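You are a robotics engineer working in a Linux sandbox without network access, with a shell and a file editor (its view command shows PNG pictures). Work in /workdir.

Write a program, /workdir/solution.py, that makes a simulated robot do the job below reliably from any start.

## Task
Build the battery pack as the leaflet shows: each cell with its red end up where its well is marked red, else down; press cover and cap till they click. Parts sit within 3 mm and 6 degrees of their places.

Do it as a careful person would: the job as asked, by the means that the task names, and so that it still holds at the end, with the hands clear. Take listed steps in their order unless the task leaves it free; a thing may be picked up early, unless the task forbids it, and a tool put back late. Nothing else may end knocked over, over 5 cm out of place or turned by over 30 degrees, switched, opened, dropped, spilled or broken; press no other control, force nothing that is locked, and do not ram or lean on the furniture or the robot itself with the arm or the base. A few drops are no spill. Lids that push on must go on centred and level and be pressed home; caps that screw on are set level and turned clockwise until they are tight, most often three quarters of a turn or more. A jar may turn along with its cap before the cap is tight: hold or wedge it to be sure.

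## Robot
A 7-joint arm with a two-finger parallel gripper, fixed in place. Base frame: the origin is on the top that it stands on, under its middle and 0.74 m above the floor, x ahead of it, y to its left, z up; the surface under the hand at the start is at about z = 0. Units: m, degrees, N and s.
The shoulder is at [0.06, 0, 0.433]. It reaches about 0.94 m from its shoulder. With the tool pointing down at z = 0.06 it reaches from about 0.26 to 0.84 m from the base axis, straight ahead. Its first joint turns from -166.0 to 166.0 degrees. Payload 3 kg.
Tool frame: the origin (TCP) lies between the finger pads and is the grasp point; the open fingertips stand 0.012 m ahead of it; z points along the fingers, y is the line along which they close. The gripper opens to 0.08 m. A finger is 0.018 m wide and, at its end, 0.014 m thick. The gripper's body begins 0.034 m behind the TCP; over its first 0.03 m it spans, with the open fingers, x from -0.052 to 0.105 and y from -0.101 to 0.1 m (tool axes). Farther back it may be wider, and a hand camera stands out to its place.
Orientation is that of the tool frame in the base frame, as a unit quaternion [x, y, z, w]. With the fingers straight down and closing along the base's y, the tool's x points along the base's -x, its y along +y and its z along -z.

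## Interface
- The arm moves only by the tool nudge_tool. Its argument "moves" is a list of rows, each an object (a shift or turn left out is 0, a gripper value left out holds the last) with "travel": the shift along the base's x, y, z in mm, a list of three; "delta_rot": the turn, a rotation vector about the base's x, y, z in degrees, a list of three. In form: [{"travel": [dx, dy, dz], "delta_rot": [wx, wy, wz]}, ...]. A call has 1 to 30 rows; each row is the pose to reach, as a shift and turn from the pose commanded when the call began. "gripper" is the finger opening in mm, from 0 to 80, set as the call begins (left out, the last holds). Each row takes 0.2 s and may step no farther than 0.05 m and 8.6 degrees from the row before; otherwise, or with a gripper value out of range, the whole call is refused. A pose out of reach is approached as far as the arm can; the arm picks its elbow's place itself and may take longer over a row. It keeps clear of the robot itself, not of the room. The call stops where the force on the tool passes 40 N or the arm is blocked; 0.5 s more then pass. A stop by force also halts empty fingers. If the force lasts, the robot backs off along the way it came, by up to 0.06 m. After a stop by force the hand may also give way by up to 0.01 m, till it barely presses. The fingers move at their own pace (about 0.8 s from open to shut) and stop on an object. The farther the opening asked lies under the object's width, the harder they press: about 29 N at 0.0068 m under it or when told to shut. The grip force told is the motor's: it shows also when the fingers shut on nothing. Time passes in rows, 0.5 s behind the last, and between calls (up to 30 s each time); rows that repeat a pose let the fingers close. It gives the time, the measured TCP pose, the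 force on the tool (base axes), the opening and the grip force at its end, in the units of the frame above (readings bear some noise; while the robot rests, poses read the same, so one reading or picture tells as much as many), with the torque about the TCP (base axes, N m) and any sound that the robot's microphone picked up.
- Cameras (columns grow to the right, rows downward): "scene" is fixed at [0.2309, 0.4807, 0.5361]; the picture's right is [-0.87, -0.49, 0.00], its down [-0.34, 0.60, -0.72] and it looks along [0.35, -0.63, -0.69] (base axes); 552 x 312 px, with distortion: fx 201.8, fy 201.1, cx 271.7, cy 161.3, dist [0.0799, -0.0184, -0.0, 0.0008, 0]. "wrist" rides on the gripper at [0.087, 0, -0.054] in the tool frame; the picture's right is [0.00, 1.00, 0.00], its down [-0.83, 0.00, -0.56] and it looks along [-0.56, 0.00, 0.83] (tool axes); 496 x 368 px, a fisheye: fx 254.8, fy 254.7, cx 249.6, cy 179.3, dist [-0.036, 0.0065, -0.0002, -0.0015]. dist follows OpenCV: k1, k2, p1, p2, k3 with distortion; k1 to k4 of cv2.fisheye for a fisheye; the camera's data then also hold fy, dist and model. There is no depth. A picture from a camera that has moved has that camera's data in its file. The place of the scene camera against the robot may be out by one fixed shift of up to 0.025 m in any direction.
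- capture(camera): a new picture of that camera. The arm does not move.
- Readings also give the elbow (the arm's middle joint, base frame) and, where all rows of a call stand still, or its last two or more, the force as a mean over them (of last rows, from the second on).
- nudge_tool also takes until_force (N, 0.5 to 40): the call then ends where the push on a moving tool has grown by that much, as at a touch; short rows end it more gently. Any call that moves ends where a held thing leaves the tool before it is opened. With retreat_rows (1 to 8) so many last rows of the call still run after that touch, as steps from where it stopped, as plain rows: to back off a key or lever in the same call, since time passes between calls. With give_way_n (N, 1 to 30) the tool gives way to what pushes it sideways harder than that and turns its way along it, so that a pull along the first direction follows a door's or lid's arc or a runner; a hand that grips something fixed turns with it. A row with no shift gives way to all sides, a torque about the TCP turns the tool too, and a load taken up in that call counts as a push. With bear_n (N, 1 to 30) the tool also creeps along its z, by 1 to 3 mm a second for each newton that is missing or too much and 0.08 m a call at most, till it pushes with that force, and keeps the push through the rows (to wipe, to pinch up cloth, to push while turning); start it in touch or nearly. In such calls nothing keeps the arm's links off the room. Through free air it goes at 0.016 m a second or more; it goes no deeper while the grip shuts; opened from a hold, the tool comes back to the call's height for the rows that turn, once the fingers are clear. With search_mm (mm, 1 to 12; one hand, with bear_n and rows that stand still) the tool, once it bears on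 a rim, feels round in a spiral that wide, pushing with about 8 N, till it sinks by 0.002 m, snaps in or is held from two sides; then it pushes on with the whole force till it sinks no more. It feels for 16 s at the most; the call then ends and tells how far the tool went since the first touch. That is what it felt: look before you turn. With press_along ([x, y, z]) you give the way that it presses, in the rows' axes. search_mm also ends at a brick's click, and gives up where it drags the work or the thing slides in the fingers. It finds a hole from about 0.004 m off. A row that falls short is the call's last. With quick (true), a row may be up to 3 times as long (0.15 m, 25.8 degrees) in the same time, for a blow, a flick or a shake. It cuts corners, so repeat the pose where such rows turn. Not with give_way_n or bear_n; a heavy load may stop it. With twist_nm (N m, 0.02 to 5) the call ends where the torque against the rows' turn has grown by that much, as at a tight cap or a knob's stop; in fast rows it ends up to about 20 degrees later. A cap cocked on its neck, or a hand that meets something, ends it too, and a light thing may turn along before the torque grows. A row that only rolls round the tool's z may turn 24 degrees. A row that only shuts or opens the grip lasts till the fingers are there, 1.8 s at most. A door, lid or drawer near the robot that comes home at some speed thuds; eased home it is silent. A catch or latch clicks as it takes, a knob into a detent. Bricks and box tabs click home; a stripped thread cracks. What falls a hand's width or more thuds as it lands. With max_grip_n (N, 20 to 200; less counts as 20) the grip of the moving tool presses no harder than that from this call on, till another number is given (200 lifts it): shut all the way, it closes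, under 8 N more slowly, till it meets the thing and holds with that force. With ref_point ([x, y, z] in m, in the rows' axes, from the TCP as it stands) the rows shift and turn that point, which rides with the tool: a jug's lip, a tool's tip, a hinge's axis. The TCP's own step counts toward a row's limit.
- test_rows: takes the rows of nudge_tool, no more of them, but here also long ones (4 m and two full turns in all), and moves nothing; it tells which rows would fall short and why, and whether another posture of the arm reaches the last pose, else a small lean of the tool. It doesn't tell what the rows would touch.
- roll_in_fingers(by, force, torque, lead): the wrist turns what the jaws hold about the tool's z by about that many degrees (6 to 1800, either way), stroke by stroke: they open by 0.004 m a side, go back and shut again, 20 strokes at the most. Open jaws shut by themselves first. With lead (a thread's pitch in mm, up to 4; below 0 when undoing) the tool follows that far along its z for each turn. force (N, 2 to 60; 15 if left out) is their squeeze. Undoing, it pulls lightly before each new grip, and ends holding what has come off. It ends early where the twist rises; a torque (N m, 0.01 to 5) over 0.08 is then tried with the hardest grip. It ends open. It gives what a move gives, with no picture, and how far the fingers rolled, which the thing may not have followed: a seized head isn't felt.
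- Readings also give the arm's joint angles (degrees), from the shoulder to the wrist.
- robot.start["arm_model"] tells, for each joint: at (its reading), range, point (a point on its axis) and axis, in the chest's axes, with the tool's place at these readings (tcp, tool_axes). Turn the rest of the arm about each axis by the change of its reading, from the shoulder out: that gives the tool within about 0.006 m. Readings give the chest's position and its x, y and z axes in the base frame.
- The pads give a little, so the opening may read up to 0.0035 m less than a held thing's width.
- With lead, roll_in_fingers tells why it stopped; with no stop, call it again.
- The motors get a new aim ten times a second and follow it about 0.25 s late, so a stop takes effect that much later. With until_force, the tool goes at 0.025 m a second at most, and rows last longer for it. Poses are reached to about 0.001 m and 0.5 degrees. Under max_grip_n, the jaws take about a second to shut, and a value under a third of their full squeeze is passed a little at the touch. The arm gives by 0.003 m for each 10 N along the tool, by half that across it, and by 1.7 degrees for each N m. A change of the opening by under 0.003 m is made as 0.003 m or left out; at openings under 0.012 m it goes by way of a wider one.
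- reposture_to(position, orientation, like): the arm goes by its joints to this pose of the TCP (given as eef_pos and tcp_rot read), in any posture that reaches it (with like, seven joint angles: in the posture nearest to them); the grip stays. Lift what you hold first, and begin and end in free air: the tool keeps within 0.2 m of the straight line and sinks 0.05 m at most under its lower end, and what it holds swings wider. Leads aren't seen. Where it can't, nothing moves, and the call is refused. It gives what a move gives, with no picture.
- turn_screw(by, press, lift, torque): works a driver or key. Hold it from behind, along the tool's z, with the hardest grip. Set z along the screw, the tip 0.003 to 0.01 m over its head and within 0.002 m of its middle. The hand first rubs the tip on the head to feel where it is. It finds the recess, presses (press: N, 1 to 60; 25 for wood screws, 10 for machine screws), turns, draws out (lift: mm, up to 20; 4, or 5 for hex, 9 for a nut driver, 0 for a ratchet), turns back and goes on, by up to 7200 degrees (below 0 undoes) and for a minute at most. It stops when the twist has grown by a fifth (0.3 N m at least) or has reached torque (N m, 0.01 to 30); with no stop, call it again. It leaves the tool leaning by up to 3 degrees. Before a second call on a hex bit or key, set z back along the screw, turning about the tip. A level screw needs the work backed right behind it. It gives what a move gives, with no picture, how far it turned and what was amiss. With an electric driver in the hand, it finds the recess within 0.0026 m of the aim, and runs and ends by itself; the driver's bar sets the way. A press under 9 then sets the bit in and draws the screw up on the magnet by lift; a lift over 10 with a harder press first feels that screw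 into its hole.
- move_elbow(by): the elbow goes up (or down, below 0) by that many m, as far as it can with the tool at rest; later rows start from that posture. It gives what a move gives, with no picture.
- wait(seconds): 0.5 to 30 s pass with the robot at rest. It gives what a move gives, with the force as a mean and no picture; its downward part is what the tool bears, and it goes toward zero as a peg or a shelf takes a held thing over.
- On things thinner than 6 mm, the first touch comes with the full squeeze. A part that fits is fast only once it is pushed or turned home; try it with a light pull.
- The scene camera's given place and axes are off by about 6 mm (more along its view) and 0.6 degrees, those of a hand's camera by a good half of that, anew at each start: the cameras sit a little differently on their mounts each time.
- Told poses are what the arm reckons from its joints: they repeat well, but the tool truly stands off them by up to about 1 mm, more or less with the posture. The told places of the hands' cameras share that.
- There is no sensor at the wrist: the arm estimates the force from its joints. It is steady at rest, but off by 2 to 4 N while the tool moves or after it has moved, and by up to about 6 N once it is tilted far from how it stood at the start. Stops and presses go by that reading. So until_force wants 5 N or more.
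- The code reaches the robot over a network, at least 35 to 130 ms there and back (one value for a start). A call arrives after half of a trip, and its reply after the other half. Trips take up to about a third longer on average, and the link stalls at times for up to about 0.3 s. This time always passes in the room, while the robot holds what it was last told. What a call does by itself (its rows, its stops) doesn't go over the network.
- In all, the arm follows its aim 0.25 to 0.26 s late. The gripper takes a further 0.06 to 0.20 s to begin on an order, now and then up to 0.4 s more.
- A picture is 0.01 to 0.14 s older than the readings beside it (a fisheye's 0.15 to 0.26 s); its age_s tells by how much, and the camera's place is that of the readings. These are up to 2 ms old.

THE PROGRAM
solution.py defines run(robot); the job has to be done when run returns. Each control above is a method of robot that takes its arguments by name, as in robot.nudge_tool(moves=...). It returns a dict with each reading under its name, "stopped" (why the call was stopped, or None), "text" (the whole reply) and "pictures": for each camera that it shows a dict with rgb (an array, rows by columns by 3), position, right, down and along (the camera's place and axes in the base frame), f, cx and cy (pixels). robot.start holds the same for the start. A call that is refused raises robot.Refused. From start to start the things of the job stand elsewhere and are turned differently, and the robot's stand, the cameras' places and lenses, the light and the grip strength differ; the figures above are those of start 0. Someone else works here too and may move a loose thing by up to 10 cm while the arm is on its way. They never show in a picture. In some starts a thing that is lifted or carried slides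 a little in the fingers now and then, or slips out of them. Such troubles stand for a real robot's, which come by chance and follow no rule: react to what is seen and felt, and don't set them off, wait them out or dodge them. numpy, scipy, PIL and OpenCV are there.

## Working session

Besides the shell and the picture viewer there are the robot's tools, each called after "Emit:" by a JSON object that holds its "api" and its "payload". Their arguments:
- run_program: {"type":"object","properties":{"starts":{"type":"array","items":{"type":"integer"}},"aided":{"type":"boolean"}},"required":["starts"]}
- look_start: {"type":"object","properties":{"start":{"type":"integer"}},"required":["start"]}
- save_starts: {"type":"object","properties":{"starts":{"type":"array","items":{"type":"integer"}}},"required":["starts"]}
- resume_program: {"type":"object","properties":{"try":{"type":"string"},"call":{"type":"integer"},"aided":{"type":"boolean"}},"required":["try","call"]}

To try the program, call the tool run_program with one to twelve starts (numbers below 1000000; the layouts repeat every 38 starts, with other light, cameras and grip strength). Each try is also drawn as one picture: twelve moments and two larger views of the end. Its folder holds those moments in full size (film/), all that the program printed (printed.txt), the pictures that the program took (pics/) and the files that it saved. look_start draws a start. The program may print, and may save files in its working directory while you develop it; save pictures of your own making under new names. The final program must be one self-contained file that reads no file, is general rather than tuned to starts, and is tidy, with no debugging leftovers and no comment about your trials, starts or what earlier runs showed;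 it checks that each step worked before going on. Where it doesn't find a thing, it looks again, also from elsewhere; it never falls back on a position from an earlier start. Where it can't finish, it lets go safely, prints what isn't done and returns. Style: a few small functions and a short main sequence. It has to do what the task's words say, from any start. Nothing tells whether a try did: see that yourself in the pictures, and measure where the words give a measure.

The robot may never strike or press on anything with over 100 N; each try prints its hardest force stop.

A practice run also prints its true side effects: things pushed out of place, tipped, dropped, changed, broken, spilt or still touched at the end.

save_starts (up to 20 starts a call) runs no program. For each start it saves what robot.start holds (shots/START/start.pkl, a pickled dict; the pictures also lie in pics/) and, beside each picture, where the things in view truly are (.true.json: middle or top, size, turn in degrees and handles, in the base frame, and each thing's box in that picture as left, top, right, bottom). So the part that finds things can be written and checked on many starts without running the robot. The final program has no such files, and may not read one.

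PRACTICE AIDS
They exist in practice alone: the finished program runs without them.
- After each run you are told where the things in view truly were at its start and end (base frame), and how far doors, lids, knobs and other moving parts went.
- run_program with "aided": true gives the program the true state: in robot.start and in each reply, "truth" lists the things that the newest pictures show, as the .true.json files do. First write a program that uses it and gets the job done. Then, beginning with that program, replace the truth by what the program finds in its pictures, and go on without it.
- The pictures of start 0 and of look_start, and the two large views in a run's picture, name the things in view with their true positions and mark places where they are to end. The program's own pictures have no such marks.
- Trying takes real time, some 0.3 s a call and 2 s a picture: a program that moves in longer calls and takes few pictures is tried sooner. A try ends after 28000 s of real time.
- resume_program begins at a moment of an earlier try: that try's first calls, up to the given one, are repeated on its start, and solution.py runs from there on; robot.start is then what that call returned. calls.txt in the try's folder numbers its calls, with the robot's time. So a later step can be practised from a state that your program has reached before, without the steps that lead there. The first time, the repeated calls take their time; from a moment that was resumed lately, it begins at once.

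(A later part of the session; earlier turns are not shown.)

Emit:
{"api": "run_program", "payload": {"starts": [250,251,252,253,254,255,256,257,258,259,260,261]}}

```text
start 250: the program ran to its end; ended at 443 s after 311 calls; force stops 0; side effects: none; picture: runs/049_start250/film.png
truly, at the start (base frame, m): cell spacer middle [0.219, 0.338, 0.026], turned -122.0 degrees; battery cell middle [0.247, 0.15, 0.027], turned 158.0 degrees; battery cell middle [0.267, 0.2, 0.027], turned 158.0 degrees; battery cell middle [0.504, 0.277, 0.022], turned 5.0 degrees; battery cell middle [0.297, 0.13, 0.027], turned 158.0 degrees; battery cell middle [0.555, 0.04, 0.027], turned -151.0 degrees; battery cell middle [0.626, -0.02, 0.022], turned 80.0 degrees; battery cell middle [0.529, 0.087, 0.027], turned -151.0 degrees; battery cell middle [0.706, 0.148, 0.022], turned -137.0 degrees; link board middle [0.493, 0.354, 0.023], turned -31.0 degrees; battery cover middle [0.65, 0.262, 0.036], turned -26.0 degrees; terminal cap middle [0.354, 0.331, 0.008], turned 33.0 degrees; battery pack leaflet middle [0.46, 0.524, 0.133], turned 0.0 degrees; battery case middle [0.463, 0.2, 0.021], turned 0.0 degrees; cell stand middle [0.282, 0.165, 0.009], turned -22.0 degrees
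truly, at the end (base frame, m): battery cover middle [0.461, 0.2, 0.068], turned 0.0 degrees; terminal cap middle [0.487, 0.2, 0.1], turned 0.0 degrees; battery case middle [0.463, 0.2, 0.021], turned 0.0 degrees; cell stand middle [0.565, 0.076, 0.009], turned 29.0 degrees; cell stand middle [0.282, 0.165, 0.009], turned -22.0 degrees; battery pack leaflet middle [0.46, 0.524, 0.133], turned 0.0 degrees; upper drill shell middle [0.853, 0.22, 0.015], turned 0.0 degrees
Trying again, as the white-up cell slipped from the fingers.
The battery pack is built.

start 251: the program ran to its end; ended at 437 s after 338 calls; force stops 0; side effects: none; picture: runs/049_start251/film.png
truly, at the start (base frame, m): cell spacer middle [0.164, 0.465, 0.026], turned 94.0 degrees; battery cell middle [0.314, 0.031, 0.022], turned -38.0 degrees; battery cell middle [0.174, 0.264, 0.027], turned 171.0 degrees; battery cell middle [0.511, 0.338, 0.022], turned 83.0 degrees; battery cell middle [0.218, 0.202, 0.027], turned 171.0 degrees; battery cell middle [0.525, 0.145, 0.027], turned 151.0 degrees; battery cell middle [0.678, 0.185, 0.022], turned 135.0 degrees; battery cell middle [0.552, 0.192, 0.027], turned 151.0 degrees; battery cell middle [0.683, 0.234, 0.022], turned -42.0 degrees; link board middle [0.304, 0.374, 0.023], turned 26.0 degrees; battery cover middle [0.631, 0.349, 0.036], turned -148.0 degrees; terminal cap middle [0.001, 0.275, 0.008], turned -48.0 degrees; battery case middle [0.413, 0.25, 0.021], turned 0.0 degrees; battery pack leaflet middle [0.43, 0.569, 0.133], turned 1.0 degrees; cell stand middle [0.196, 0.233, 0.009], turned -9.0 degrees; cell stand middle [0.562, 0.155, 0.009], turned -29.0 degrees
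truly, at the end (base frame, m): battery cover middle [0.411, 0.249, 0.068], turned 0.0 degrees; terminal cap middle [0.437, 0.249, 0.1], turned -180.0 degrees; battery case middle [0.413, 0.249, 0.021], turned 0.0 degrees; cell stand middle [0.562, 0.155, 0.009], turned -29.0 degrees; cell stand middle [0.196, 0.233, 0.009], turned -9.0 degrees; battery pack leaflet middle [0.43, 0.569, 0.133], turned 1.0 degrees; upper drill shell middle [0.803, 0.271, 0.015], turned 0.0 degrees
The battery pack is built.

start 252: the program ran to its end; ended at 400 s after 306 calls; force stops 0; side effects: none; picture: runs/049_start252/film.png
truly, at the start (base frame, m): cell spacer middle [0.238, 0.401, 0.026], turned 72.0 degrees; battery cell middle [-0.004, 0.267, 0.022], turned 126.0 degrees; battery cell middle [0.037, 0.334, 0.027], turned -109.0 degrees; battery cell middle [0.011, 0.495, 0.022], turned 87.0 degrees; battery cell middle [0.106, 0.367, 0.027], turned -109.0 degrees; battery cell middle [0.298, 0.538, 0.027], turned -133.0 degrees; battery cell middle [0.381, 0.67, 0.022], turned 152.0 degrees; battery cell middle [0.259, 0.575, 0.027], turned -133.0 degrees; battery cell middle [0.25, 0.661, 0.022], turned -16.0 degrees; link board middle [0.083, 0.642, 0.023], turned 134.0 degrees; battery cover middle [0.19, 0.734, 0.036], turned -54.0 degrees; terminal cap middle [-0.191, 0.352, 0.008], turned 45.0 degrees; battery case middle [0.15, 0.504, 0.021], turned 45.0 degrees; battery pack leaflet middle [-0.081, 0.731, 0.133], turned 45.0 degrees; cell stand middle [0.071, 0.35, 0.009], turned 71.0 degrees; cell stand middle [0.297, 0.576, 0.009], turned 47.0 degrees
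truly, at the end (base frame, m): battery cover middle [0.15, 0.502, 0.068], turned 45.0 degrees; terminal cap middle [0.168, 0.521, 0.1], turned 45.0 degrees; battery case middle [0.151, 0.504, 0.021], turned 45.0 degrees; cell stand middle [0.297, 0.576, 0.009], turned 47.0 degrees; cell stand middle [0.071, 0.35, 0.009], turned 71.0 degrees; battery pack leaflet middle [-0.081, 0.731, 0.133], turned 45.0 degrees; upper drill shell middle [0.412, 0.795, 0.015], turned 45.0 degrees
Trying again, as the cover slipped from the fingers.
The battery pack is built.

start 253: the program ran to its end; ended at 603 s after 392 calls; force stops 0; side effects: none; picture: runs/049_start253/film.png
truly, at the start (base frame, m): cell spacer middle [0.053, 0.341, 0.026], turned -36.0 degrees; battery cell middle [0.304, 0.013, 0.022], turned 132.0 degrees; battery cell middle [0.191, 0.289, 0.027], turned 176.0 degrees; battery cell middle [0.348, 0.392, 0.022], turned -37.0 degrees; battery cell middle [0.241, 0.23, 0.027], turned 176.0 degrees; battery cell middle [0.545, 0.179, 0.027], turned 177.0 degrees; battery cell middle [0.514, 0.025, 0.022], turned -8.0 degrees; battery cell middle [0.547, 0.233, 0.027], turned 177.0 degrees; battery cell middle [0.597, 0.281, 0.022], turned 40.0 degrees; link board middle [0.43, 0.149, 0.023], turned -171.0 degrees; battery cover middle [0.62, 0.376, 0.036], turned -41.0 degrees; terminal cap middle [0.221, 0.416, 0.008], turned 179.0 degrees; cell stand middle [0.573, 0.204, 0.009], turned -3.0 degrees; battery case middle [0.413, 0.25, 0.021], turned 0.0 degrees; cell stand middle [0.216, 0.259, 0.009], turned -4.0 degrees; upper drill shell middle [0.803, 0.27, 0.015], turned 0.0 degrees
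truly, at the end (base frame, m): battery cover middle [0.411, 0.249, 0.068], turned 0.0 degrees; terminal cap middle [0.437, 0.249, 0.1], turned 180.0 degrees; battery case middle [0.413, 0.249, 0.021], turned 0.0 degrees; cell stand middle [0.573, 0.204, 0.009], turned -3.0 degrees; cell stand middle [0.216, 0.259, 0.009], turned -5.0 degrees; battery pack leaflet middle [0.41, 0.574, 0.133], turned -2.0 degrees; upper drill shell middle [0.803, 0.27, 0.015], turned 0.0 degrees
Trying again, as the red-up cell slipped from the fingers.
Trying again, as the red-up cell is not where it was seen.
Trying again, as the red-up cell slipped from the fingers.
The battery pack is built.

start 254: the program ran to its end; ended at 415 s after 308 calls; force stops 0; side effects: none; picture: runs/049_start254/film.png
truly, at the start (base frame, m): cell spacer middle [0.198, 0.325, 0.026], turned -44.0 degrees; battery cell middle [0.263, 0.138, 0.027], turned 180.0 degrees; battery cell middle [0.263, 0.192, 0.027], turned 180.0 degrees; battery cell middle [0.345, 0.305, 0.022], turned -62.0 degrees; battery cell middle [0.317, 0.138, 0.027], turned 180.0 degrees; battery cell middle [0.603, 0.138, 0.027], turned 180.0 degrees; battery cell middle [0.702, 0.252, 0.022], turned -78.0 degrees; battery cell middle [0.603, 0.192, 0.027], turned 180.0 degrees; battery cell middle [0.492, 0.107, 0.022], turned 163.0 degrees; link board middle [0.313, -0.016, 0.023], turned -59.0 degrees; battery cover middle [0.513, -0.017, 0.036], turned -170.0 degrees; terminal cap middle [0.432, 0.104, 0.008], turned -31.0 degrees; battery case middle [0.463, 0.2, 0.021], turned 0.0 degrees; cell stand middle [0.63, 0.165, 0.009], turned 0.0 degrees; cell stand middle [0.29, 0.165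, 0.009], turned 0.0 degrees; battery pack leaflet middle [0.376, 0.515, 0.133], turned 1.0 degrees
truly, at the end (base frame, m): battery cover middle [0.46, 0.199, 0.068], turned 1.0 degrees; terminal cap middle [0.486, 0.199, 0.1], turned 1.0 degrees; battery case middle [0.463, 0.199, 0.021], turned 0.0 degrees; cell stand middle [0.63, 0.165, 0.009], turned 0.0 degrees; cell stand middle [0.29, 0.165, 0.009], turned 0.0 degrees; battery pack leaflet middle [0.376, 0.515, 0.133], turned 1.0 degrees; upper drill shell middle [0.853, 0.22, 0.015], turned 0.0 degrees
The battery pack is built.

start 255: the program ran to its end; ended at 426 s after 325 calls; force stops 0; side effects: none; picture: runs/049_start255/film.png
truly, at the start (base frame, m): cell spacer middle [0.373, 0.314, 0.026], turned 135.0 degrees; battery cell middle [0.264, 0.133, 0.027], turned -161.0 degrees; battery cell middle [0.246, 0.185, 0.027], turned -161.0 degrees; battery cell middle [0.489, 0.357, 0.022], turned -99.0 degrees; battery cell middle [0.315, 0.151, 0.027], turned -161.0 degrees; battery cell middle [0.6, 0.037, 0.027], turned 176.0 degrees; battery cell middle [0.593, 0.167, 0.022], turned 23.0 degrees; battery cell middle [0.604, 0.091, 0.027], turned 176.0 degrees; battery cell middle [0.743, 0.204, 0.022], turned 36.0 degrees; link board middle [0.4, -0.007, 0.023], turned -159.0 degrees; battery cover middle [0.551, 0.29, 0.036], turned 175.0 degrees; terminal cap middle [0.157, 0.256, 0.008], turned 44.0 degrees; battery case middle [0.463, 0.2, 0.021], turned 0.0 degrees; battery pack leaflet middle [0.495, 0.498, 0.133], turned -2.0 degrees; cell stand middle [0.629, 0.062, 0.009], turned -4.0 degrees; cell stand middle [0.281, 0.168, 0.009], turned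 19.0 degrees
truly, at the end (base frame, m): battery cover middle [0.461, 0.199, 0.068], turned 0.0 degrees; terminal cap middle [0.487, 0.199, 0.1], turned 0.0 degrees; battery case middle [0.463, 0.199, 0.021], turned 0.0 degrees; cell stand middle [0.628, 0.062, 0.009], turned -4.0 degrees; cell stand middle [0.281, 0.168, 0.009], turned 19.0 degrees; battery pack leaflet middle [0.495, 0.498, 0.133], turned -2.0 degrees; upper drill shell middle [0.853, 0.22, 0.015], turned 0.0 degrees
The battery pack is built.

start 256: the program ran to its end; ended at 446 s after 313 calls; force stops 0; side effects: none; picture: runs/049_start256/film.png
truly, at the start (base frame, m): cell spacer middle [0.248, 0.388, 0.026], turned -70.0 degrees; battery cell middle [0.182, 0.195, 0.027], turned -166.0 degrees; battery cell middle [0.169, 0.247, 0.027], turned -166.0 degrees; battery cell middle [0.362, 0.143, 0.022], turned -32.0 degrees; battery cell middle [0.234, 0.208, 0.027], turned -166.0 degrees; battery cell middle [0.446, 0.096, 0.027], turned 145.0 degrees; battery cell middle [0.602, 0.061, 0.022], turned 167.0 degrees; battery cell middle [0.476, 0.141, 0.027], turned 145.0 degrees; battery cell middle [0.679, 0.224, 0.022], turned -166.0 degrees; link board middle [0.397, 0.388, 0.023], turned -133.0 degrees; battery cover middle [0.607, 0.371, 0.036], turned 41.0 degrees; terminal cap middle [0.263, 0.082, 0.008], turned 108.0 degrees; battery pack leaflet middle [0.41, 0.574, 0.133], turned 0.0 degrees; cell stand middle [0.202, 0.227, 0.009], turned 14.0 degrees
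truly, at the end (base frame, m): battery cover middle [0.411, 0.249, 0.068], turned 0.0 degrees; terminal cap middle [0.437, 0.249, 0.1], turned 180.0 degrees; battery case middle [0.413, 0.249, 0.021], turned 0.0 degrees; cell stand middle [0.483, 0.103, 0.009], turned -34.0 degrees; cell stand middle [0.202, 0.227, 0.009], turned 14.0 degrees; battery pack leaflet middle [0.41, 0.574, 0.133], turned 0.0 degrees; upper drill shell middle [0.803, 0.271, 0.015], turned 0.0 degrees
The battery pack is built.

start 257: the program ran to its end; ended at 372 s after 280 calls; force stops 0; side effects: none; picture: runs/049_start257/film.png
truly, at the start (base frame, m): cell spacer middle [0.479, 0.044, 0.026], turned -102.0 degrees; battery cell middle [0.241, 0.176, 0.027], turned -142.0 degrees; battery cell middle [0.208, 0.218, 0.027], turned -142.0 degrees; battery cell middle [0.287, 0.354, 0.022], turned -90.0 degrees; battery cell middle [0.284, 0.209, 0.027], turned -142.0 degrees; battery cell middle [0.604, 0.15, 0.027], turned -180.0 degrees; battery cell middle [0.604, -0.005, 0.022], turned 8.0 degrees; battery cell middle [0.604, 0.204, 0.027], turned -180.0 degrees; battery cell middle [0.619, 0.08, 0.022], turned -88.0 degrees; link board middle [0.385, 0.329, 0.023], turned 108.0 degrees; battery cover middle [0.609, 0.323, 0.036], turned 83.0 degrees; terminal cap middle [0.215, 0.409, 0.008], turned 139.0 degrees; battery case middle [0.463, 0.2, 0.021], turned 0.0 degrees; cell stand middle [0.631, 0.178, 0.009], turned 0.0 degrees; battery pack leaflet middle [0.559, 0.509, 0.133], turned 1.0 degrees; cell stand middle [0.246, 0.213, 0.009], turned 38.0 degrees
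truly, at the end (base frame, m): battery cover middle [0.461, 0.199, 0.068], turned 0.0 degrees; terminal cap middle [0.487, 0.199, 0.1], turned -179.0 degrees; battery case middle [0.463, 0.199, 0.021], turned 0.0 degrees; cell stand middle [0.631, 0.178, 0.009], turned 0.0 degrees; cell stand middle [0.245, 0.213, 0.009], turned 38.0 degrees; battery pack leaflet middle [0.559, 0.509, 0.133], turned 1.0 degrees; upper drill shell middle [0.853, 0.221, 0.015], turned 0.0 degrees
The battery pack is built.

start 258: the program ran to its end; ended at 358 s after 282 calls; force stops 0; side effects: none; picture: runs/049_start258/film.png
truly, at the start (base frame, m): cell spacer middle [0.489, 0.068, 0.026], turned 54.0 degrees; battery cell middle [0.353, 0.056, 0.022], turned -167.0 degrees; battery cell middle [0.254, 0.279, 0.027], turned 159.0 degrees; battery cell middle [0.332, 0.336, 0.022], turned -175.0 degrees; battery cell middle [0.285, 0.209, 0.027], turned 159.0 degrees; battery cell middle [0.607, 0.055, 0.027], turned -170.0 degrees; battery cell middle [0.655, 0.198, 0.022], turned 103.0 degrees; battery cell middle [0.598, 0.108, 0.027], turned -170.0 degrees; battery cell middle [0.697, 0.323, 0.022], turned 82.0 degrees; link board middle [0.46, 0.333, 0.023], turned -80.0 degrees; battery cover middle [0.584, 0.313, 0.036], turned 0.0 degrees; terminal cap middle [0.154, 0.233, 0.008], turned 137.0 degrees; cell stand middle [0.629, 0.086, 0.009], turned 10.0 degrees; battery case middle [0.463, 0.2, 0.021], turned 0.0 degrees
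truly, at the end (base frame, m): battery cover middle [0.461, 0.199, 0.068], turned 0.0 degrees; terminal cap middle [0.487, 0.199, 0.1], turned -180.0 degrees; battery case middle [0.463, 0.199, 0.021], turned 0.0 degrees; cell stand middle [0.629, 0.086, 0.009], turned 10.0 degrees; cell stand middle [0.269, 0.243, 0.009], turned -21.0 degrees; battery pack leaflet middle [0.409, 0.521, 0.133], turned 1.0 degrees; upper drill shell middle [0.853, 0.221, 0.015], turned 0.0 degrees
The battery pack is built.

start 259: the program ran to its end; ended at 399 s after 305 calls; force stops 0; side effects: none; picture: runs/049_start259/film.png
truly, at the start (base frame, m): cell spacer middle [0.1, 0.329, 0.026], turned -113.0 degrees; battery cell middle [0.235, 0.259, 0.027], turned 156.0 degrees; battery cell middle [0.257, 0.308, 0.027], turned 156.0 degrees; battery cell middle [0.348, 0.193, 0.022], turned 172.0 degrees; battery cell middle [0.284, 0.237, 0.027], turned 156.0 degrees; battery cell middle [0.529, 0.048, 0.027], turned 163.0 degrees; battery cell middle [0.717, 0.232, 0.022], turned -23.0 degrees; battery cell middle [0.544, 0.1, 0.027], turned 163.0 degrees; battery cell middle [0.651, 0.186, 0.022], turned 66.0 degrees; link board middle [0.437, 0.342, 0.023], turned -127.0 degrees; battery cover middle [0.658, 0.339, 0.036], turned 82.0 degrees; terminal cap middle [0.437, 0.065, 0.008], turned -37.0 degrees; battery case middle [0.463, 0.2, 0.021], turned 0.0 degrees; cell stand middle [0.271, 0.273, 0.009], turned -24.0 degrees; battery pack leaflet middle [0.477, 0.523, 0.133], turned 0.0 degrees; cell stand middle [0.562, 0.066, 0.009], turned -17.0 degrees
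truly, at the end (base frame, m): battery cover middle [0.461, 0.199, 0.068], turned 0.0 degrees; terminal cap middle [0.487, 0.199, 0.1], turned 0.0 degrees; battery case middle [0.463, 0.199, 0.021], turned 0.0 degrees; cell stand middle [0.562, 0.066, 0.009], turned -17.0 degrees; cell stand middle [0.271, 0.273, 0.009], turned -24.0 degrees; battery pack leaflet middle [0.477, 0.523, 0.133], turned 0.0 degrees; upper drill shell middle [0.853, 0.221, 0.015], turned 0.0 degrees
Trying again, as the cover slipped from the fingers.
The battery pack is built.

start 260: the program ran to its end; ended at 450 s after 316 calls; force stops 0; side effects: none; picture: runs/049_start260/film.png
truly, at the start (base frame, m): cell spacer middle [0.321, 0.088, 0.026], turned 36.0 degrees; battery cell middle [0.229, 0.078, 0.022], turned -34.0 degrees; battery cell middle [0.081, 0.27, 0.027], turned -167.0 degrees; battery cell middle [0.304, 0.356, 0.022], turned -78.0 degrees; battery cell middle [0.146, 0.23, 0.027], turned -167.0 degrees; battery cell middle [0.452, 0.159, 0.027], turned 172.0 degrees; battery cell middle [0.419, -0.025, 0.022], turned 145.0 degrees; battery cell middle [0.46, 0.213, 0.027], turned 172.0 degrees; battery cell middle [0.594, 0.196, 0.022], turned -50.0 degrees; link board middle [0.126, 0.367, 0.023], turned -13.0 degrees; battery cover middle [0.529, 0.387, 0.036], turned 13.0 degrees; terminal cap middle [-0.019, 0.409, 0.008], turned 39.0 degrees; cell stand middle [0.483, 0.182, 0.009], turned -8.0 degrees; battery case middle [0.313, 0.25, 0.021], turned 0.0 degrees; upper drill shell middle [0.703, 0.27, 0.015], turned 0.0 degrees
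truly, at the end (base frame, m): battery cover middle [0.309, 0.249, 0.068], turned 0.0 degrees; terminal cap middle [0.335, 0.249, 0.1], turned 0.0 degrees; battery case middle [0.312, 0.249, 0.021], turned 0.0 degrees; cell stand middle [0.483, 0.182, 0.009], turned -8.0 degrees; cell stand middle [0.113, 0.25, 0.009], turned 13.0 degrees; battery pack leaflet middle [0.237, 0.552, 0.133], turned -1.0 degrees; upper drill shell middle [0.703, 0.27, 0.015], turned 0.0 degrees
Trying again, as the red-up cell is not where it was seen.
The battery pack is built.

start 261: the program ran to its end; ended at 387 s after 282 calls; force stops 0; side effects: none; picture: runs/049_start261/film.png
truly, at the start (base frame, m): cell spacer middle [0.232, 0.378, 0.026], turned 172.0 degrees; battery cell middle [0.276, 0.084, 0.022], turned -70.0 degrees; battery cell middle [0.245, 0.248, 0.027], turned 162.0 degrees; battery cell middle [0.334, 0.354, 0.022], turned -176.0 degrees; battery cell middle [0.28, 0.181, 0.027], turned 162.0 degrees; battery cell middle [0.574, 0.109, 0.027], turned -175.0 degrees; battery cell middle [0.731, 0.261, 0.022], turned -62.0 degrees; battery cell middle [0.569, 0.163, 0.027], turned -175.0 degrees; battery cell middle [0.665, 0.374, 0.022], turned -91.0 degrees; link board middle [0.55, 0.359, 0.023], turned -17.0 degrees; battery cover middle [0.452, 0.089, 0.036], turned 73.0 degrees; terminal cap middle [0.137, 0.301, 0.008], turned -85.0 degrees; cell stand middle [0.599, 0.138, 0.009], turned 5.0 degrees; battery case middle [0.463, 0.25, 0.021], turned 0.0 degrees; cell stand middle [0.262, 0.214, 0.009], turned -18.0 degrees
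truly, at the end (base frame, m): battery cover middle [0.461, 0.249, 0.068], turned 0.0 degrees; terminal cap middle [0.487, 0.249, 0.1], turned 180.0 degrees; battery case middle [0.463, 0.249, 0.021], turned 0.0 degrees; cell stand middle [0.598, 0.138, 0.009], turned 5.0 degrees; cell stand middle [0.262, 0.214, 0.009], turned -18.0 degrees; battery pack leaflet middle [0.46, 0.574, 0.133], turned 0.0 degrees; upper drill shell middle [0.853, 0.27, 0.015], turned 0.0 degrees
The battery pack is built.
```

```bash
cd /workdir && python verify.py 049 250:0.461:0.2:0 251:0.411:0.249:0 252:0.150:0.502:45 253:0.411:0.249:0 254:0.460:0.199:0 255:0.461:0.199:0 && cp v/verify.png v/verify_a.png && python verify.py 049 256:0.411:0.249:0 257:0.461:0.199:0 258:0.461:0.199:0 259:0.461:0.199:0 260:0.309:0.249:0 261:0.461:0.249:0
```

```text
250 12
251 12
252 12
253 12
254 12
255 12
256 12
257 12
258 12
259 12
260 12
261 12
```

View /workdir/v/verify_a.png

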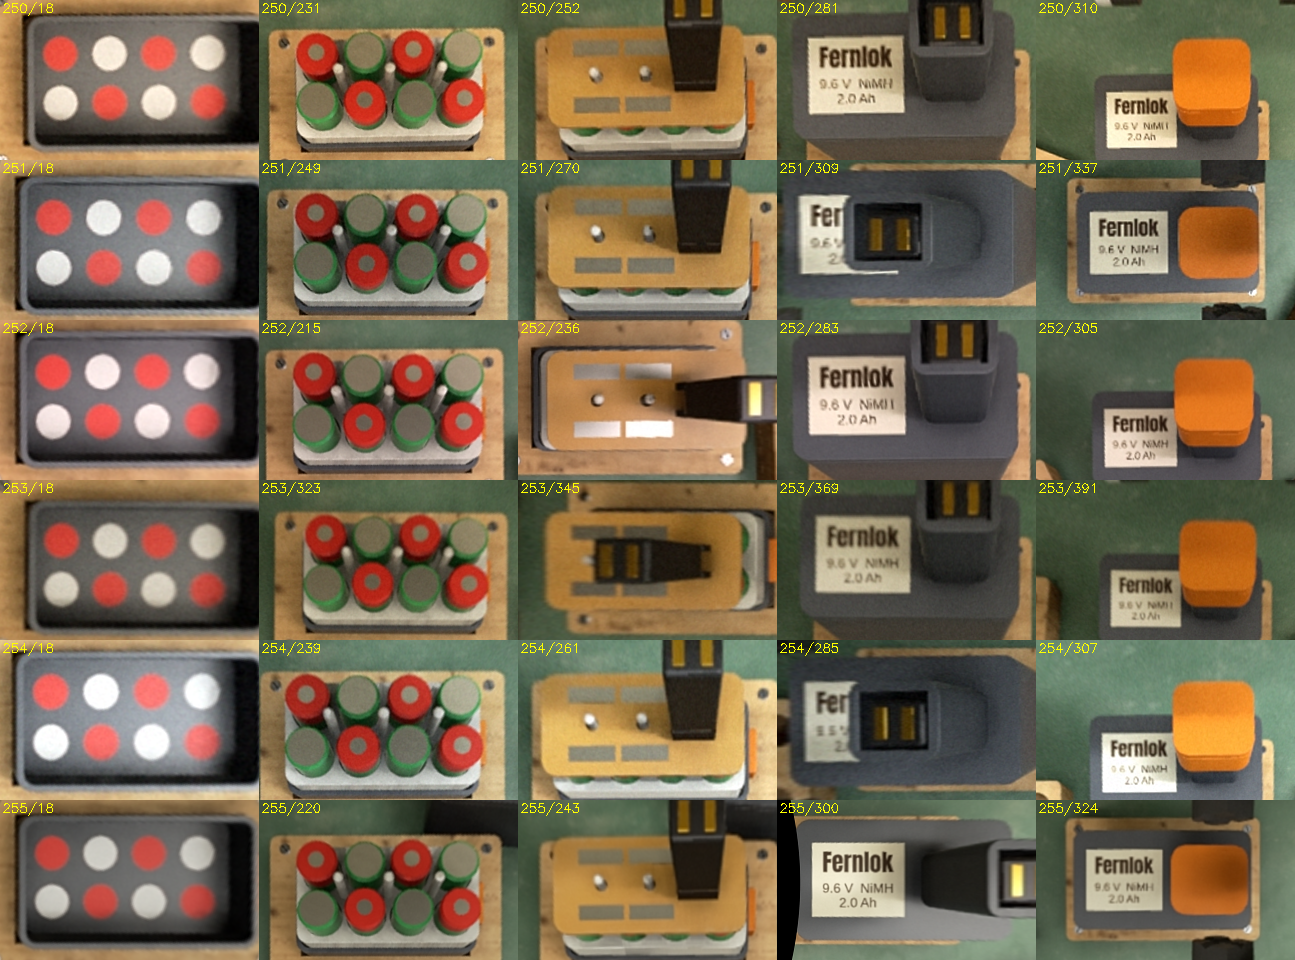

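View /workdir/v/verify.png

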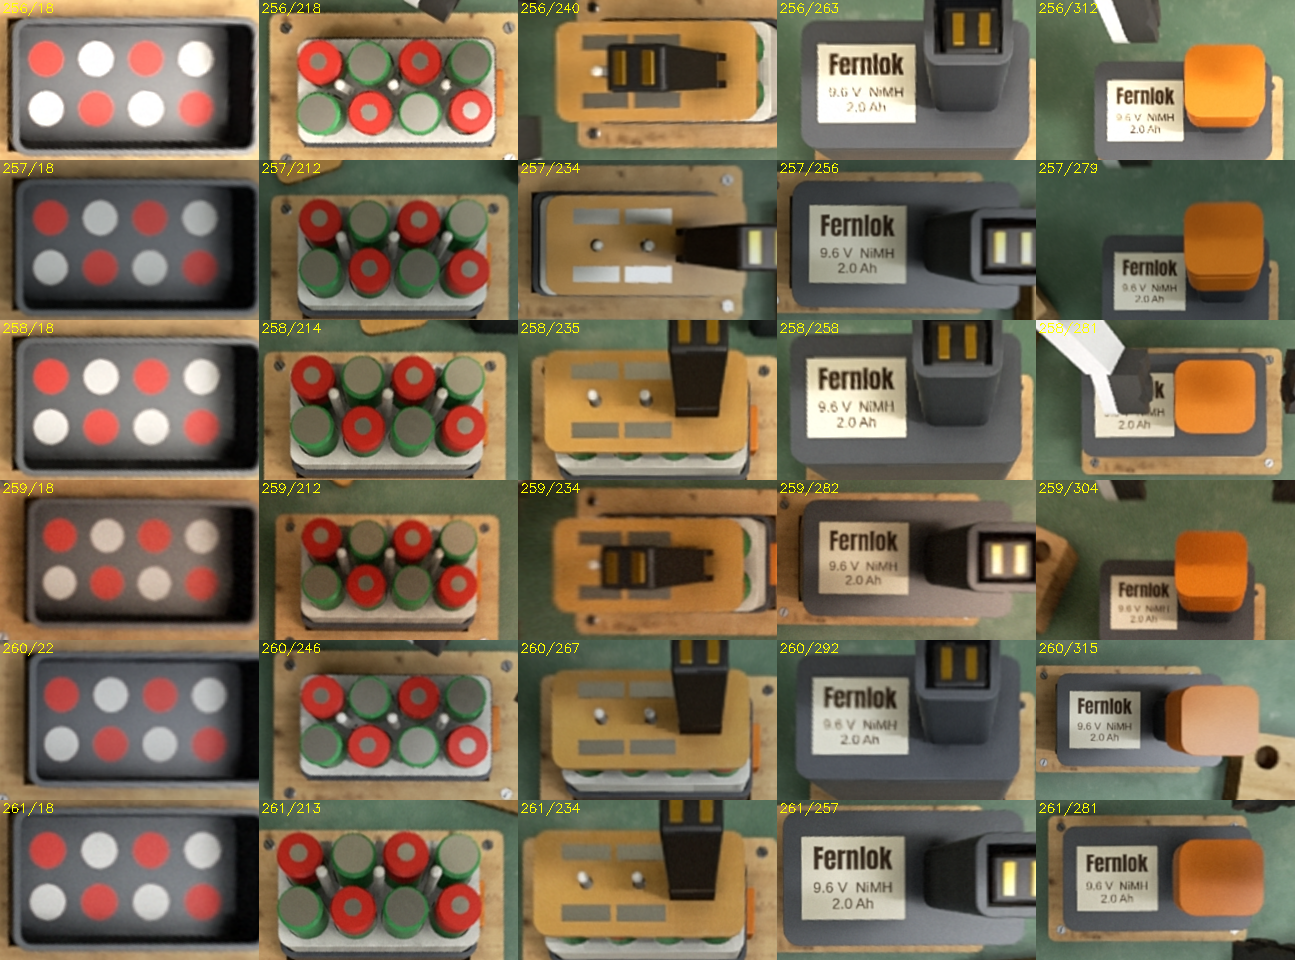

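Emit:
{"api": "run_program", "payload": {"starts": [262,263,264,265,266,267,268,269,270,271,272,273]}}

```text
start 262: the program ran to its end; ended at 379 s after 299 calls; force stops 0; side effects: none; picture: runs/050_start262/film.png
truly, at the start (base frame, m): cell spacer middle [0.423, 0.08, 0.026], turned -136.0 degrees; battery cell middle [0.254, -0.064, 0.022], turned -114.0 degrees; battery cell middle [0.322, 0.021, 0.027], turned 135.0 degrees; battery cell middle [0.518, -0.019, 0.022], turned 75.0 degrees; battery cell middle [0.322, -0.056, 0.027], turned 135.0 degrees; battery cell middle [0.478, -0.334, 0.027], turned 149.0 degrees; battery cell middle [0.567, -0.226, 0.022], turned -169.0 degrees; battery cell middle [0.506, -0.288, 0.027], turned 149.0 degrees; battery cell middle [0.651, -0.294, 0.022], turned 144.0 degrees; link board middle [0.248, 0.105, 0.023], turned -54.0 degrees; battery cover middle [0.643, -0.109, 0.036], turned -169.0 degrees; terminal cap middle [0.38, -0.195, 0.008], turned 163.0 degrees; battery case middle [0.468, -0.115, 0.021], turned -45.0 degrees; cell stand middle [0.515, -0.325, 0.009], turned -31.0 degrees; cell stand middle [0.322, -0.018, 0.009], turned -45.0 degrees; battery pack leaflet middle [0.696, 0.116, 0.133], turned -45.0 degrees
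truly, at the end (base frame, m): battery cover middle [0.467, -0.114, 0.068], turned -45.0 degrees; terminal cap middle [0.485, -0.133, 0.1], turned 136.0 degrees; battery case middle [0.468, -0.116, 0.021], turned -45.0 degrees; cell stand middle [0.514, -0.325, 0.009], turned -31.0 degrees; cell stand middle [0.322, -0.018, 0.009], turned -45.0 degrees; battery pack leaflet middle [0.696, 0.116, 0.133], turned -45.0 degrees; upper drill shell middle [0.759, -0.377, 0.015], turned -45.0 degrees
Trying again, as the spacer is not where it was seen.
The battery pack is built.

start 263: the program ran to its end; ended at 352 s after 280 calls; force stops 0; side effects: none; picture: runs/050_start263/film.png
truly, at the start (base frame, m): cell spacer middle [0.27, 0.381, 0.026], turned 152.0 degrees; battery cell middle [0.344, 0.104, 0.027], turned 175.0 degrees; battery cell middle [0.349, 0.157, 0.027], turned 175.0 degrees; battery cell middle [0.254, 0.178, 0.022], turned 79.0 degrees; battery cell middle [0.398, 0.099, 0.027], turned 175.0 degrees; battery cell middle [0.559, 0.176, 0.027], turned 167.0 degrees; battery cell middle [0.472, 0.003, 0.022], turned -131.0 degrees; battery cell middle [0.571, 0.229, 0.027], turned 167.0 degrees; battery cell middle [0.607, 0.31, 0.022], turned -171.0 degrees; link board middle [0.404, 0.404, 0.023], turned 13.0 degrees; battery cover middle [0.524, 0.388, 0.036], turned 85.0 degrees; terminal cap middle [0.212, 0.498, 0.008], turned -141.0 degrees; battery pack leaflet middle [0.476, 0.572, 0.133], turned -3.0 degrees; battery case middle [0.413, 0.25, 0.021], turned 0.0 degrees; cell stand middle [0.374, 0.128, 0.009], turned -5.0 degrees
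truly, at the end (base frame, m): battery cover middle [0.411, 0.249, 0.068], turned 0.0 degrees; terminal cap middle [0.437, 0.249, 0.1], turned -180.0 degrees; battery case middle [0.413, 0.249, 0.021], turned 0.0 degrees; cell stand middle [0.374, 0.128, 0.009], turned -5.0 degrees; cell stand middle [0.591, 0.196, 0.009], turned -13.0 degrees; battery pack leaflet middle [0.476, 0.572, 0.133], turned -3.0 degrees; upper drill shell middle [0.803, 0.27, 0.015], turned 0.0 degrees
The battery pack is built.

start 264: the program ran to its end; ended at 655 s after 407 calls; force stops 0; side effects: none; picture: runs/050_start264/film.png
truly, at the start (base frame, m): cell spacer middle [0.204, 0.341, 0.026], turned -1.0 degrees; battery cell middle [0.399, 0.093, 0.022], turned 62.0 degrees; battery cell middle [0.261, 0.204, 0.027], turned -179.0 degrees; battery cell middle [0.334, 0.246, 0.022], turned -53.0 degrees; battery cell middle [0.316, 0.151, 0.027], turned -179.0 degrees; battery cell middle [0.628, 0.151, 0.027], turned 169.0 degrees; battery cell middle [0.635, 0.045, 0.022], turned 141.0 degrees; battery cell middle [0.638, 0.204, 0.027], turned 169.0 degrees; battery cell middle [0.556, 0.322, 0.022], turned 110.0 degrees; link board middle [0.458, 0.323, 0.023], turned -177.0 degrees; battery cover middle [0.535, 0.015, 0.036], turned 111.0 degrees; terminal cap middle [0.354, 0.341, 0.008], turned 86.0 degrees; battery case middle [0.463, 0.2, 0.021], turned 0.0 degrees; cell stand middle [0.289, 0.178, 0.009], turned 1.0 degrees; cell stand middle [0.66, 0.172, 0.009], turned -11.0 degrees; battery pack leaflet middle [0.46, 0.524, 0.133], turned 0.0 degrees
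truly, at the end (base frame, m): battery cover middle [0.46, 0.199, 0.068], turned 0.0 degrees; terminal cap middle [0.486, 0.199, 0.1], turned -1.0 degrees; battery case middle [0.463, 0.199, 0.021], turned 0.0 degrees; cell stand middle [0.659, 0.172, 0.009], turned -12.0 degrees; cell stand middle [0.289, 0.178, 0.009], turned 1.0 degrees; battery pack leaflet middle [0.46, 0.524, 0.133], turned 0.0 degrees; upper drill shell middle [0.853, 0.22, 0.015], turned 0.0 degrees
Trying again, as the white-up cell slipped from the fingers.
Trying again, as the white-up cell slipped from the fingers.
The battery pack is built.

start 265: the program ran to its end; ended at 366 s after 282 calls; force stops 0; side effects: none; picture: runs/050_start265/film.png
truly, at the start (base frame, m): cell spacer middle [0.358, 0.328, 0.026], turned -119.0 degrees; battery cell middle [0.366, 0.01, 0.027], turned -147.0 degrees; battery cell middle [0.336, 0.055, 0.027], turned -147.0 degrees; battery cell middle [0.348, 0.163, 0.022], turned 122.0 degrees; battery cell middle [0.411, 0.04, 0.027], turned -147.0 degrees; battery cell middle [0.602, 0.006, 0.027], turned -143.0 degrees; battery cell middle [0.705, 0.031, 0.022], turned -113.0 degrees; battery cell middle [0.569, 0.049, 0.027], turned -143.0 degrees; battery cell middle [0.66, 0.178, 0.022], turned 178.0 degrees; link board middle [0.549, 0.358, 0.023], turned 105.0 degrees; battery cover middle [0.695, 0.345, 0.036], turned 30.0 degrees; terminal cap middle [0.221, 0.279, 0.008], turned -114.0 degrees; cell stand middle [0.374, 0.048, 0.009], turned 33.0 degrees; cell stand middle [0.607, 0.044, 0.009], turned 37.0 degrees; battery case middle [0.463, 0.2, 0.021], turned 0.0 degrees
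truly, at the end (base frame, m): battery cover middle [0.461, 0.199, 0.068], turned 0.0 degrees; terminal cap middle [0.487, 0.199, 0.1], turned -180.0 degrees; battery case middle [0.463, 0.199, 0.021], turned 0.0 degrees; cell stand middle [0.373, 0.048, 0.009], turned 33.0 degrees; cell stand middle [0.607, 0.044, 0.009], turned 37.0 degrees; battery pack leaflet middle [0.481, 0.529, 0.133], turned 0.0 degrees; upper drill shell middle [0.853, 0.22, 0.015], turned 0.0 degrees
The battery pack is built.

start 266: the program ran to its end; ended at 1299 s after 662 calls; force stops 0; side effects: none; picture: runs/050_start266/film.png
truly, at the start (base frame, m): cell spacer middle [0.26, 0.076, 0.026], turned 151.0 degrees; battery cell middle [0.209, 0.213, 0.027], turned 178.0 degrees; battery cell middle [0.211, 0.267, 0.027], turned 178.0 degrees; battery cell middle [0.302, 0.41, 0.022], turned -150.0 degrees; battery cell middle [0.263, 0.21, 0.027], turned 178.0 degrees; battery cell middle [0.531, 0.103, 0.027], turned 178.0 degrees; battery cell middle [0.658, 0.228, 0.022], turned 109.0 degrees; battery cell middle [0.533, 0.157, 0.027], turned 178.0 degrees; battery cell middle [0.538, 0.397, 0.022], turned -161.0 degrees; link board middle [0.302, 0.338, 0.023], turned -6.0 degrees; battery cover middle [0.64, 0.42, 0.036], turned -93.0 degrees; terminal cap middle [0.411, 0.143, 0.008], turned 35.0 degrees; battery pack leaflet middle [0.354, 0.579, 0.133], turned 0.0 degrees; cell stand middle [0.237, 0.239, 0.009], turned -2.0 degrees
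truly, at the end (base frame, m): battery cover middle [0.411, 0.249, 0.068], turned 0.0 degrees; terminal cap middle [0.437, 0.249, 0.1], turned 0.0 degrees; battery case middle [0.413, 0.249, 0.021], turned 0.0 degrees; cell stand middle [0.558, 0.129, 0.009], turned -3.0 degrees; cell stand middle [0.237, 0.239, 0.009], turned -2.0 degrees; battery pack leaflet middle [0.354, 0.579, 0.133], turned 0.0 degrees; upper drill shell middle [0.803, 0.27, 0.015], turned 0.0 degrees
Trying again, as the white-up cell slipped from the fingers.
Trying again, as the hand met something.
solution.py:960: UserWarning: Gimbal lock detected. Setting third angle to zero since it is not possible to uniquely determine all angles.
  reach, bearing = polar(spot)[:2]
Trying again, as the white-up cell is not where it was seen.
Trying again, as the white-up cell slipped from the fingers.
Trying again, as the white-up cell slipped from the fingers.
Trying again, as the hand met something over the white-up cell.
Trying again, as the cap is not where it was seen.
Trying again, as the cap is not where it was seen.
Trying again, as the cap is not where it was seen.
The battery pack is built.

start 267: the program ran to its end; ended at 414 s after 304 calls; force stops 0; side effects: none; picture: runs/050_start267/film.png
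truly, at the start (base frame, m): cell spacer middle [0.607, 0.361, 0.026], turned -163.0 degrees; battery cell middle [0.343, -0.006, 0.022], turned 38.0 degrees; battery cell middle [0.274, 0.198, 0.027], turned -171.0 degrees; battery cell middle [0.317, 0.372, 0.022], turned -133.0 degrees; battery cell middle [0.336, 0.154, 0.027], turned -171.0 degrees; battery cell middle [0.591, 0.203, 0.027], turned -164.0 degrees; battery cell middle [0.741, 0.108, 0.022], turned 110.0 degrees; battery cell middle [0.577, 0.254, 0.027], turned -164.0 degrees; battery cell middle [0.685, 0.104, 0.022], turned 133.0 degrees; link board middle [0.463, 0.331, 0.023], turned 78.0 degrees; battery cover middle [0.515, 0.082, 0.036], turned -161.0 degrees; terminal cap middle [0.227, 0.321, 0.008], turned 12.0 degrees; battery pack leaflet middle [0.46, 0.524, 0.133], turned 0.0 degrees
truly, at the end (base frame, m): battery cover middle [0.461, 0.199, 0.068], turned 0.0 degrees; terminal cap middle [0.487, 0.199, 0.1], turned 0.0 degrees; battery case middle [0.463, 0.199, 0.021], turned 0.0 degrees; cell stand middle [0.61, 0.236, 0.009], turned 16.0 degrees; cell stand middle [0.305, 0.176, 0.009], turned 9.0 degrees; battery pack leaflet middle [0.46, 0.524, 0.133], turned 0.0 degrees; upper drill shell middle [0.853, 0.22, 0.015], turned 0.0 degrees
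Trying again, as the red-up cell is not where it was seen.
The battery pack is built.

start 268: the program ran to its end; ended at 408 s after 298 calls; force stops 0; side effects: none; picture: runs/050_start268/film.png
truly, at the start (base frame, m): cell spacer middle [0.172, 0.322, 0.026], turned 80.0 degrees; battery cell middle [0.409, 0.076, 0.022], turned -147.0 degrees; battery cell middle [0.229, 0.218, 0.027], turned 169.0 degrees; battery cell middle [0.487, 0.101, 0.022], turned 96.0 degrees; battery cell middle [0.271, 0.154, 0.027], turned 169.0 degrees; battery cell middle [0.589, 0.03, 0.027], turned -173.0 degrees; battery cell middle [0.591, 0.231, 0.022], turned -6.0 degrees; battery cell middle [0.583, 0.084, 0.027], turned -173.0 degrees; battery cell middle [0.717, 0.179, 0.022], turned 98.0 degrees; link board middle [0.497, 0.351, 0.023], turned -159.0 degrees; battery cover middle [0.664, 0.328, 0.036], turned -48.0 degrees; terminal cap middle [0.34, 0.292, 0.008], turned 165.0 degrees; cell stand middle [0.613, 0.06, 0.009], turned 7.0 degrees; battery case middle [0.463, 0.2, 0.021], turned 0.0 degrees
truly, at the end (base frame, m): battery cover middle [0.461, 0.199, 0.068], turned 0.0 degrees; terminal cap middle [0.487, 0.199, 0.1], turned 179.0 degrees; battery case middle [0.463, 0.199, 0.021], turned 0.0 degrees; cell stand middle [0.613, 0.06, 0.009], turned 7.0 degrees; cell stand middle [0.25, 0.186, 0.009], turned -11.0 degrees; battery pack leaflet middle [0.473, 0.524, 0.133], turned -1.0 degrees; upper drill shell middle [0.853, 0.22, 0.015], turned 0.0 degrees
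The battery pack is built.

start 269: the program ran to its end; ended at 699 s after 435 calls; force stops 0; side effects: none; picture: runs/050_start269/film.png
truly, at the start (base frame, m): cell spacer middle [0.23, -0.162, 0.026], turned 92.0 degrees; battery cell middle [0.13, -0.245, 0.022], turned -112.0 degrees; battery cell middle [0.072, -0.255, 0.027], turned 88.0 degrees; battery cell middle [0.263, -0.322, 0.022], turned 14.0 degrees; battery cell middle [0.016, -0.307, 0.027], turned 88.0 degrees; battery cell middle [0.147, -0.526, 0.027], turned 117.0 degrees; battery cell middle [0.024, -0.465, 0.022], turned -59.0 degrees; battery cell middle [0.195, -0.502, 0.027], turned 117.0 degrees; battery cell middle [0.055, -0.521, 0.022], turned 159.0 degrees; link board middle [0.329, -0.447, 0.023], turned -106.0 degrees; battery cover middle [0.384, -0.587, 0.036], turned -39.0 degrees; terminal cap middle [0.354, -0.06, 0.008], turned 37.0 degrees; battery case middle [0.2, -0.362, 0.021], turned -90.0 degrees; cell stand middle [0.044, -0.281, 0.009], turned -92.0 degrees; cell stand middle [0.183, -0.538, 0.009], turned -63.0 degrees; battery pack leaflet middle [0.512, -0.285, 0.133], turned -91.0 degrees
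truly, at the end (base frame, m): battery cover middle [0.199, -0.361, 0.068], turned -90.0 degrees; terminal cap middle [0.199, -0.387, 0.1], turned 92.0 degrees; battery case middle [0.199, -0.363, 0.021], turned -90.0 degrees; cell stand middle [0.183, -0.537, 0.009], turned -63.0 degrees; cell stand middle [0.044, -0.281, 0.009], turned -92.0 degrees; battery pack leaflet middle [0.512, -0.285, 0.133], turned -91.0 degrees; upper drill shell middle [0.221, -0.753, 0.015], turned -90.0 degrees
Trying again, as the red-up cell slipped from the fingers.
Trying again, as the white-up cell slipped from the fingers.
The battery pack is built.

start 270: the program ran to its end; ended at 382 s after 287 calls; force stops 0; side effects: none; picture: runs/050_start270/film.png
truly, at the start (base frame, m): cell spacer middle [0.422, 0.009, 0.026], turned 64.0 degrees; battery cell middle [0.305, 0.046, 0.022], turned -167.0 degrees; battery cell middle [0.251, 0.185, 0.027], turned 165.0 degrees; battery cell middle [0.46, 0.233, 0.022], turned 180.0 degrees; battery cell middle [0.289, 0.119, 0.027], turned 165.0 degrees; battery cell middle [0.609, 0.089, 0.027], turned -173.0 degrees; battery cell middle [0.548, -0.006, 0.022], turned -112.0 degrees; battery cell middle [0.602, 0.142, 0.027], turned -173.0 degrees; battery cell middle [0.728, 0.079, 0.022], turned -13.0 degrees; link board middle [0.353, 0.289, 0.023], turned 112.0 degrees; battery cover middle [0.614, 0.272, 0.036], turned -135.0 degrees; terminal cap middle [0.14, 0.306, 0.008], turned -160.0 degrees; battery case middle [0.463, 0.15, 0.021], turned 0.0 degrees; cell stand middle [0.632, 0.119, 0.009], turned 7.0 degrees; cell stand middle [0.27, 0.152, 0.009], turned -15.0 degrees
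truly, at the end (base frame, m): battery cover middle [0.461, 0.149, 0.068], turned 0.0 degrees; terminal cap middle [0.487, 0.149, 0.1], turned -180.0 degrees; battery case middle [0.463, 0.149, 0.021], turned 0.0 degrees; cell stand middle [0.632, 0.119, 0.009], turned 7.0 degrees; cell stand middle [0.27, 0.152, 0.009], turned -15.0 degrees; battery pack leaflet middle [0.433, 0.477, 0.133], turned 1.0 degrees; upper drill shell middle [0.853, 0.17, 0.015], turned 0.0 degrees
The battery pack is built.

start 271: the program ran to its end; ended at 409 s after 311 calls; force stops 0; side effects: none; picture: runs/050_start271/film.png
truly, at the start (base frame, m): cell spacer middle [0.194, 0.373, 0.026], turned -121.0 degrees; battery cell middle [0.289, 0.016, 0.022], turned -6.0 degrees; battery cell middle [0.229, 0.138, 0.027], turned -167.0 degrees; battery cell middle [0.216, 0.278, 0.022], turned 12.0 degrees; battery cell middle [0.294, 0.098, 0.027], turned -167.0 degrees; battery cell middle [0.488, 0.195, 0.027], turned 169.0 degrees; battery cell middle [0.493, 0.023, 0.022], turned -82.0 degrees; battery cell middle [0.498, 0.248, 0.027], turned 169.0 degrees; battery cell middle [0.54, 0.313, 0.022], turned 13.0 degrees; link board middle [0.324, 0.397, 0.023], turned -162.0 degrees; battery cover middle [0.545, 0.404, 0.036], turned -34.0 degrees; terminal cap middle [0.077, 0.354, 0.008], turned -123.0 degrees; battery case middle [0.363, 0.25, 0.021], turned 0.0 degrees; cell stand middle [0.519, 0.217, 0.009], turned -11.0 degrees; battery pack leaflet middle [0.36, 0.574, 0.133], turned 0.0 degrees; cell stand middle [0.262, 0.118, 0.009], turned 13.0 degrees
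truly, at the end (base frame, m): battery cover middle [0.361, 0.249, 0.068], turned 0.0 degrees; terminal cap middle [0.387, 0.249, 0.1], turned 179.0 degrees; battery case middle [0.363, 0.249, 0.021], turned 0.0 degrees; cell stand middle [0.519, 0.217, 0.009], turned -11.0 degrees; cell stand middle [0.262, 0.118, 0.009], turned 13.0 degrees; battery pack leaflet middle [0.36, 0.574, 0.133], turned 0.0 degrees; upper drill shell middle [0.753, 0.271, 0.015], turned 0.0 degrees
Trying again, as the red-up cell slipped from the fingers.
The battery pack is built.

start 272: the program ran to its end; ended at 451 s after 308 calls; force stops 0; side effects: none; picture: runs/050_start272/film.png
truly, at the start (base frame, m): cell spacer middle [0.294, 0.301, 0.026], turned 33.0 degrees; battery cell middle [0.216, 0.044, 0.022], turned -179.0 degrees; battery cell middle [0.226, 0.187, 0.027], turned -177.0 degrees; battery cell middle [0.425, 0.29, 0.022], turned -149.0 degrees; battery cell middle [0.283, 0.135, 0.027], turned -177.0 degrees; battery cell middle [0.538, 0.039, 0.027], turned -165.0 degrees; battery cell middle [0.65, 0.152, 0.022], turned 62.0 degrees; battery cell middle [0.523, 0.091, 0.027], turned -165.0 degrees; battery cell middle [0.704, 0.142, 0.022], turned -172.0 degrees; link board middle [0.428, 0.362, 0.023], turned -18.0 degrees; battery cover middle [0.616, 0.325, 0.036], turned 31.0 degrees; terminal cap middle [0.177, 0.328, 0.008], turned -19.0 degrees; battery pack leaflet middle [0.499, 0.523, 0.133], turned 2.0 degrees; cell stand middle [0.255, 0.161, 0.009], turned 3.0 degrees; battery case middle [0.463, 0.2, 0.021], turned 0.0 degrees
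truly, at the end (base frame, m): battery cover middle [0.461, 0.199, 0.068], turned 1.0 degrees; terminal cap middle [0.487, 0.2, 0.1], turned 0.0 degrees; battery case middle [0.463, 0.199, 0.021], turned 0.0 degrees; cell stand middle [0.556, 0.072, 0.009], turned 15.0 degrees; cell stand middle [0.255, 0.161, 0.009], turned 2.0 degrees; battery pack leaflet middle [0.499, 0.523, 0.133], turned 2.0 degrees; upper drill shell middle [0.853, 0.221, 0.015], turned 0.0 degrees
The battery pack is built.

start 273: the program ran to its end; ended at 529 s after 360 calls; force stops 0; side effects: none; picture: runs/050_start273/film.png
truly, at the start (base frame, m): cell spacer middle [0.579, 0.261, 0.026], turned 136.0 degrees; battery cell middle [0.357, 0.199, 0.022], turned -13.0 degrees; battery cell middle [0.3, 0.095, 0.027], turned 39.0 degrees; battery cell middle [0.487, -0.021, 0.022], turned 37.0 degrees; battery cell middle [0.224, 0.103, 0.027], turned 39.0 degrees; battery cell middle [0.172, -0.089, 0.027], turned 15.0 degrees; battery cell middle [0.097, -0.225, 0.022], turned 36.0 degrees; battery cell middle [0.186, -0.142, 0.027], turned 15.0 degrees; battery cell middle [0.172, -0.246, 0.022], turned 30.0 degrees; link board middle [0.391, -0.125, 0.023], turned 61.0 degrees; battery cover middle [0.244, -0.274, 0.036], turned 51.0 degrees; terminal cap middle [0.611, 0.053, 0.008], turned -120.0 degrees; battery pack leaflet middle [0.54, -0.271, 0.133], turned -135.0 degrees; battery case middle [0.309, -0.044, 0.021], turned -135.0 degrees; cell stand middle [0.262, 0.099, 0.009], turned -141.0 degrees; cell stand middle [0.153, -0.122, 0.009], turned -165.0 degrees
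truly, at the end (base frame, m): battery cover middle [0.31, -0.042, 0.068], turned -135.0 degrees; terminal cap middle [0.292, -0.061, 0.1], turned -136.0 degrees; battery case middle [0.308, -0.044, 0.021], turned -135.0 degrees; cell stand middle [0.153, -0.122, 0.009], turned -165.0 degrees; cell stand middle [0.262, 0.099, 0.009], turned -141.0 degrees; battery pack leaflet middle [0.54, -0.271, 0.133], turned -135.0 degrees; upper drill shell middle [0.048, -0.335, 0.015], turned -135.0 degrees
Trying again, as the arm fell short.
The battery pack is built.
```

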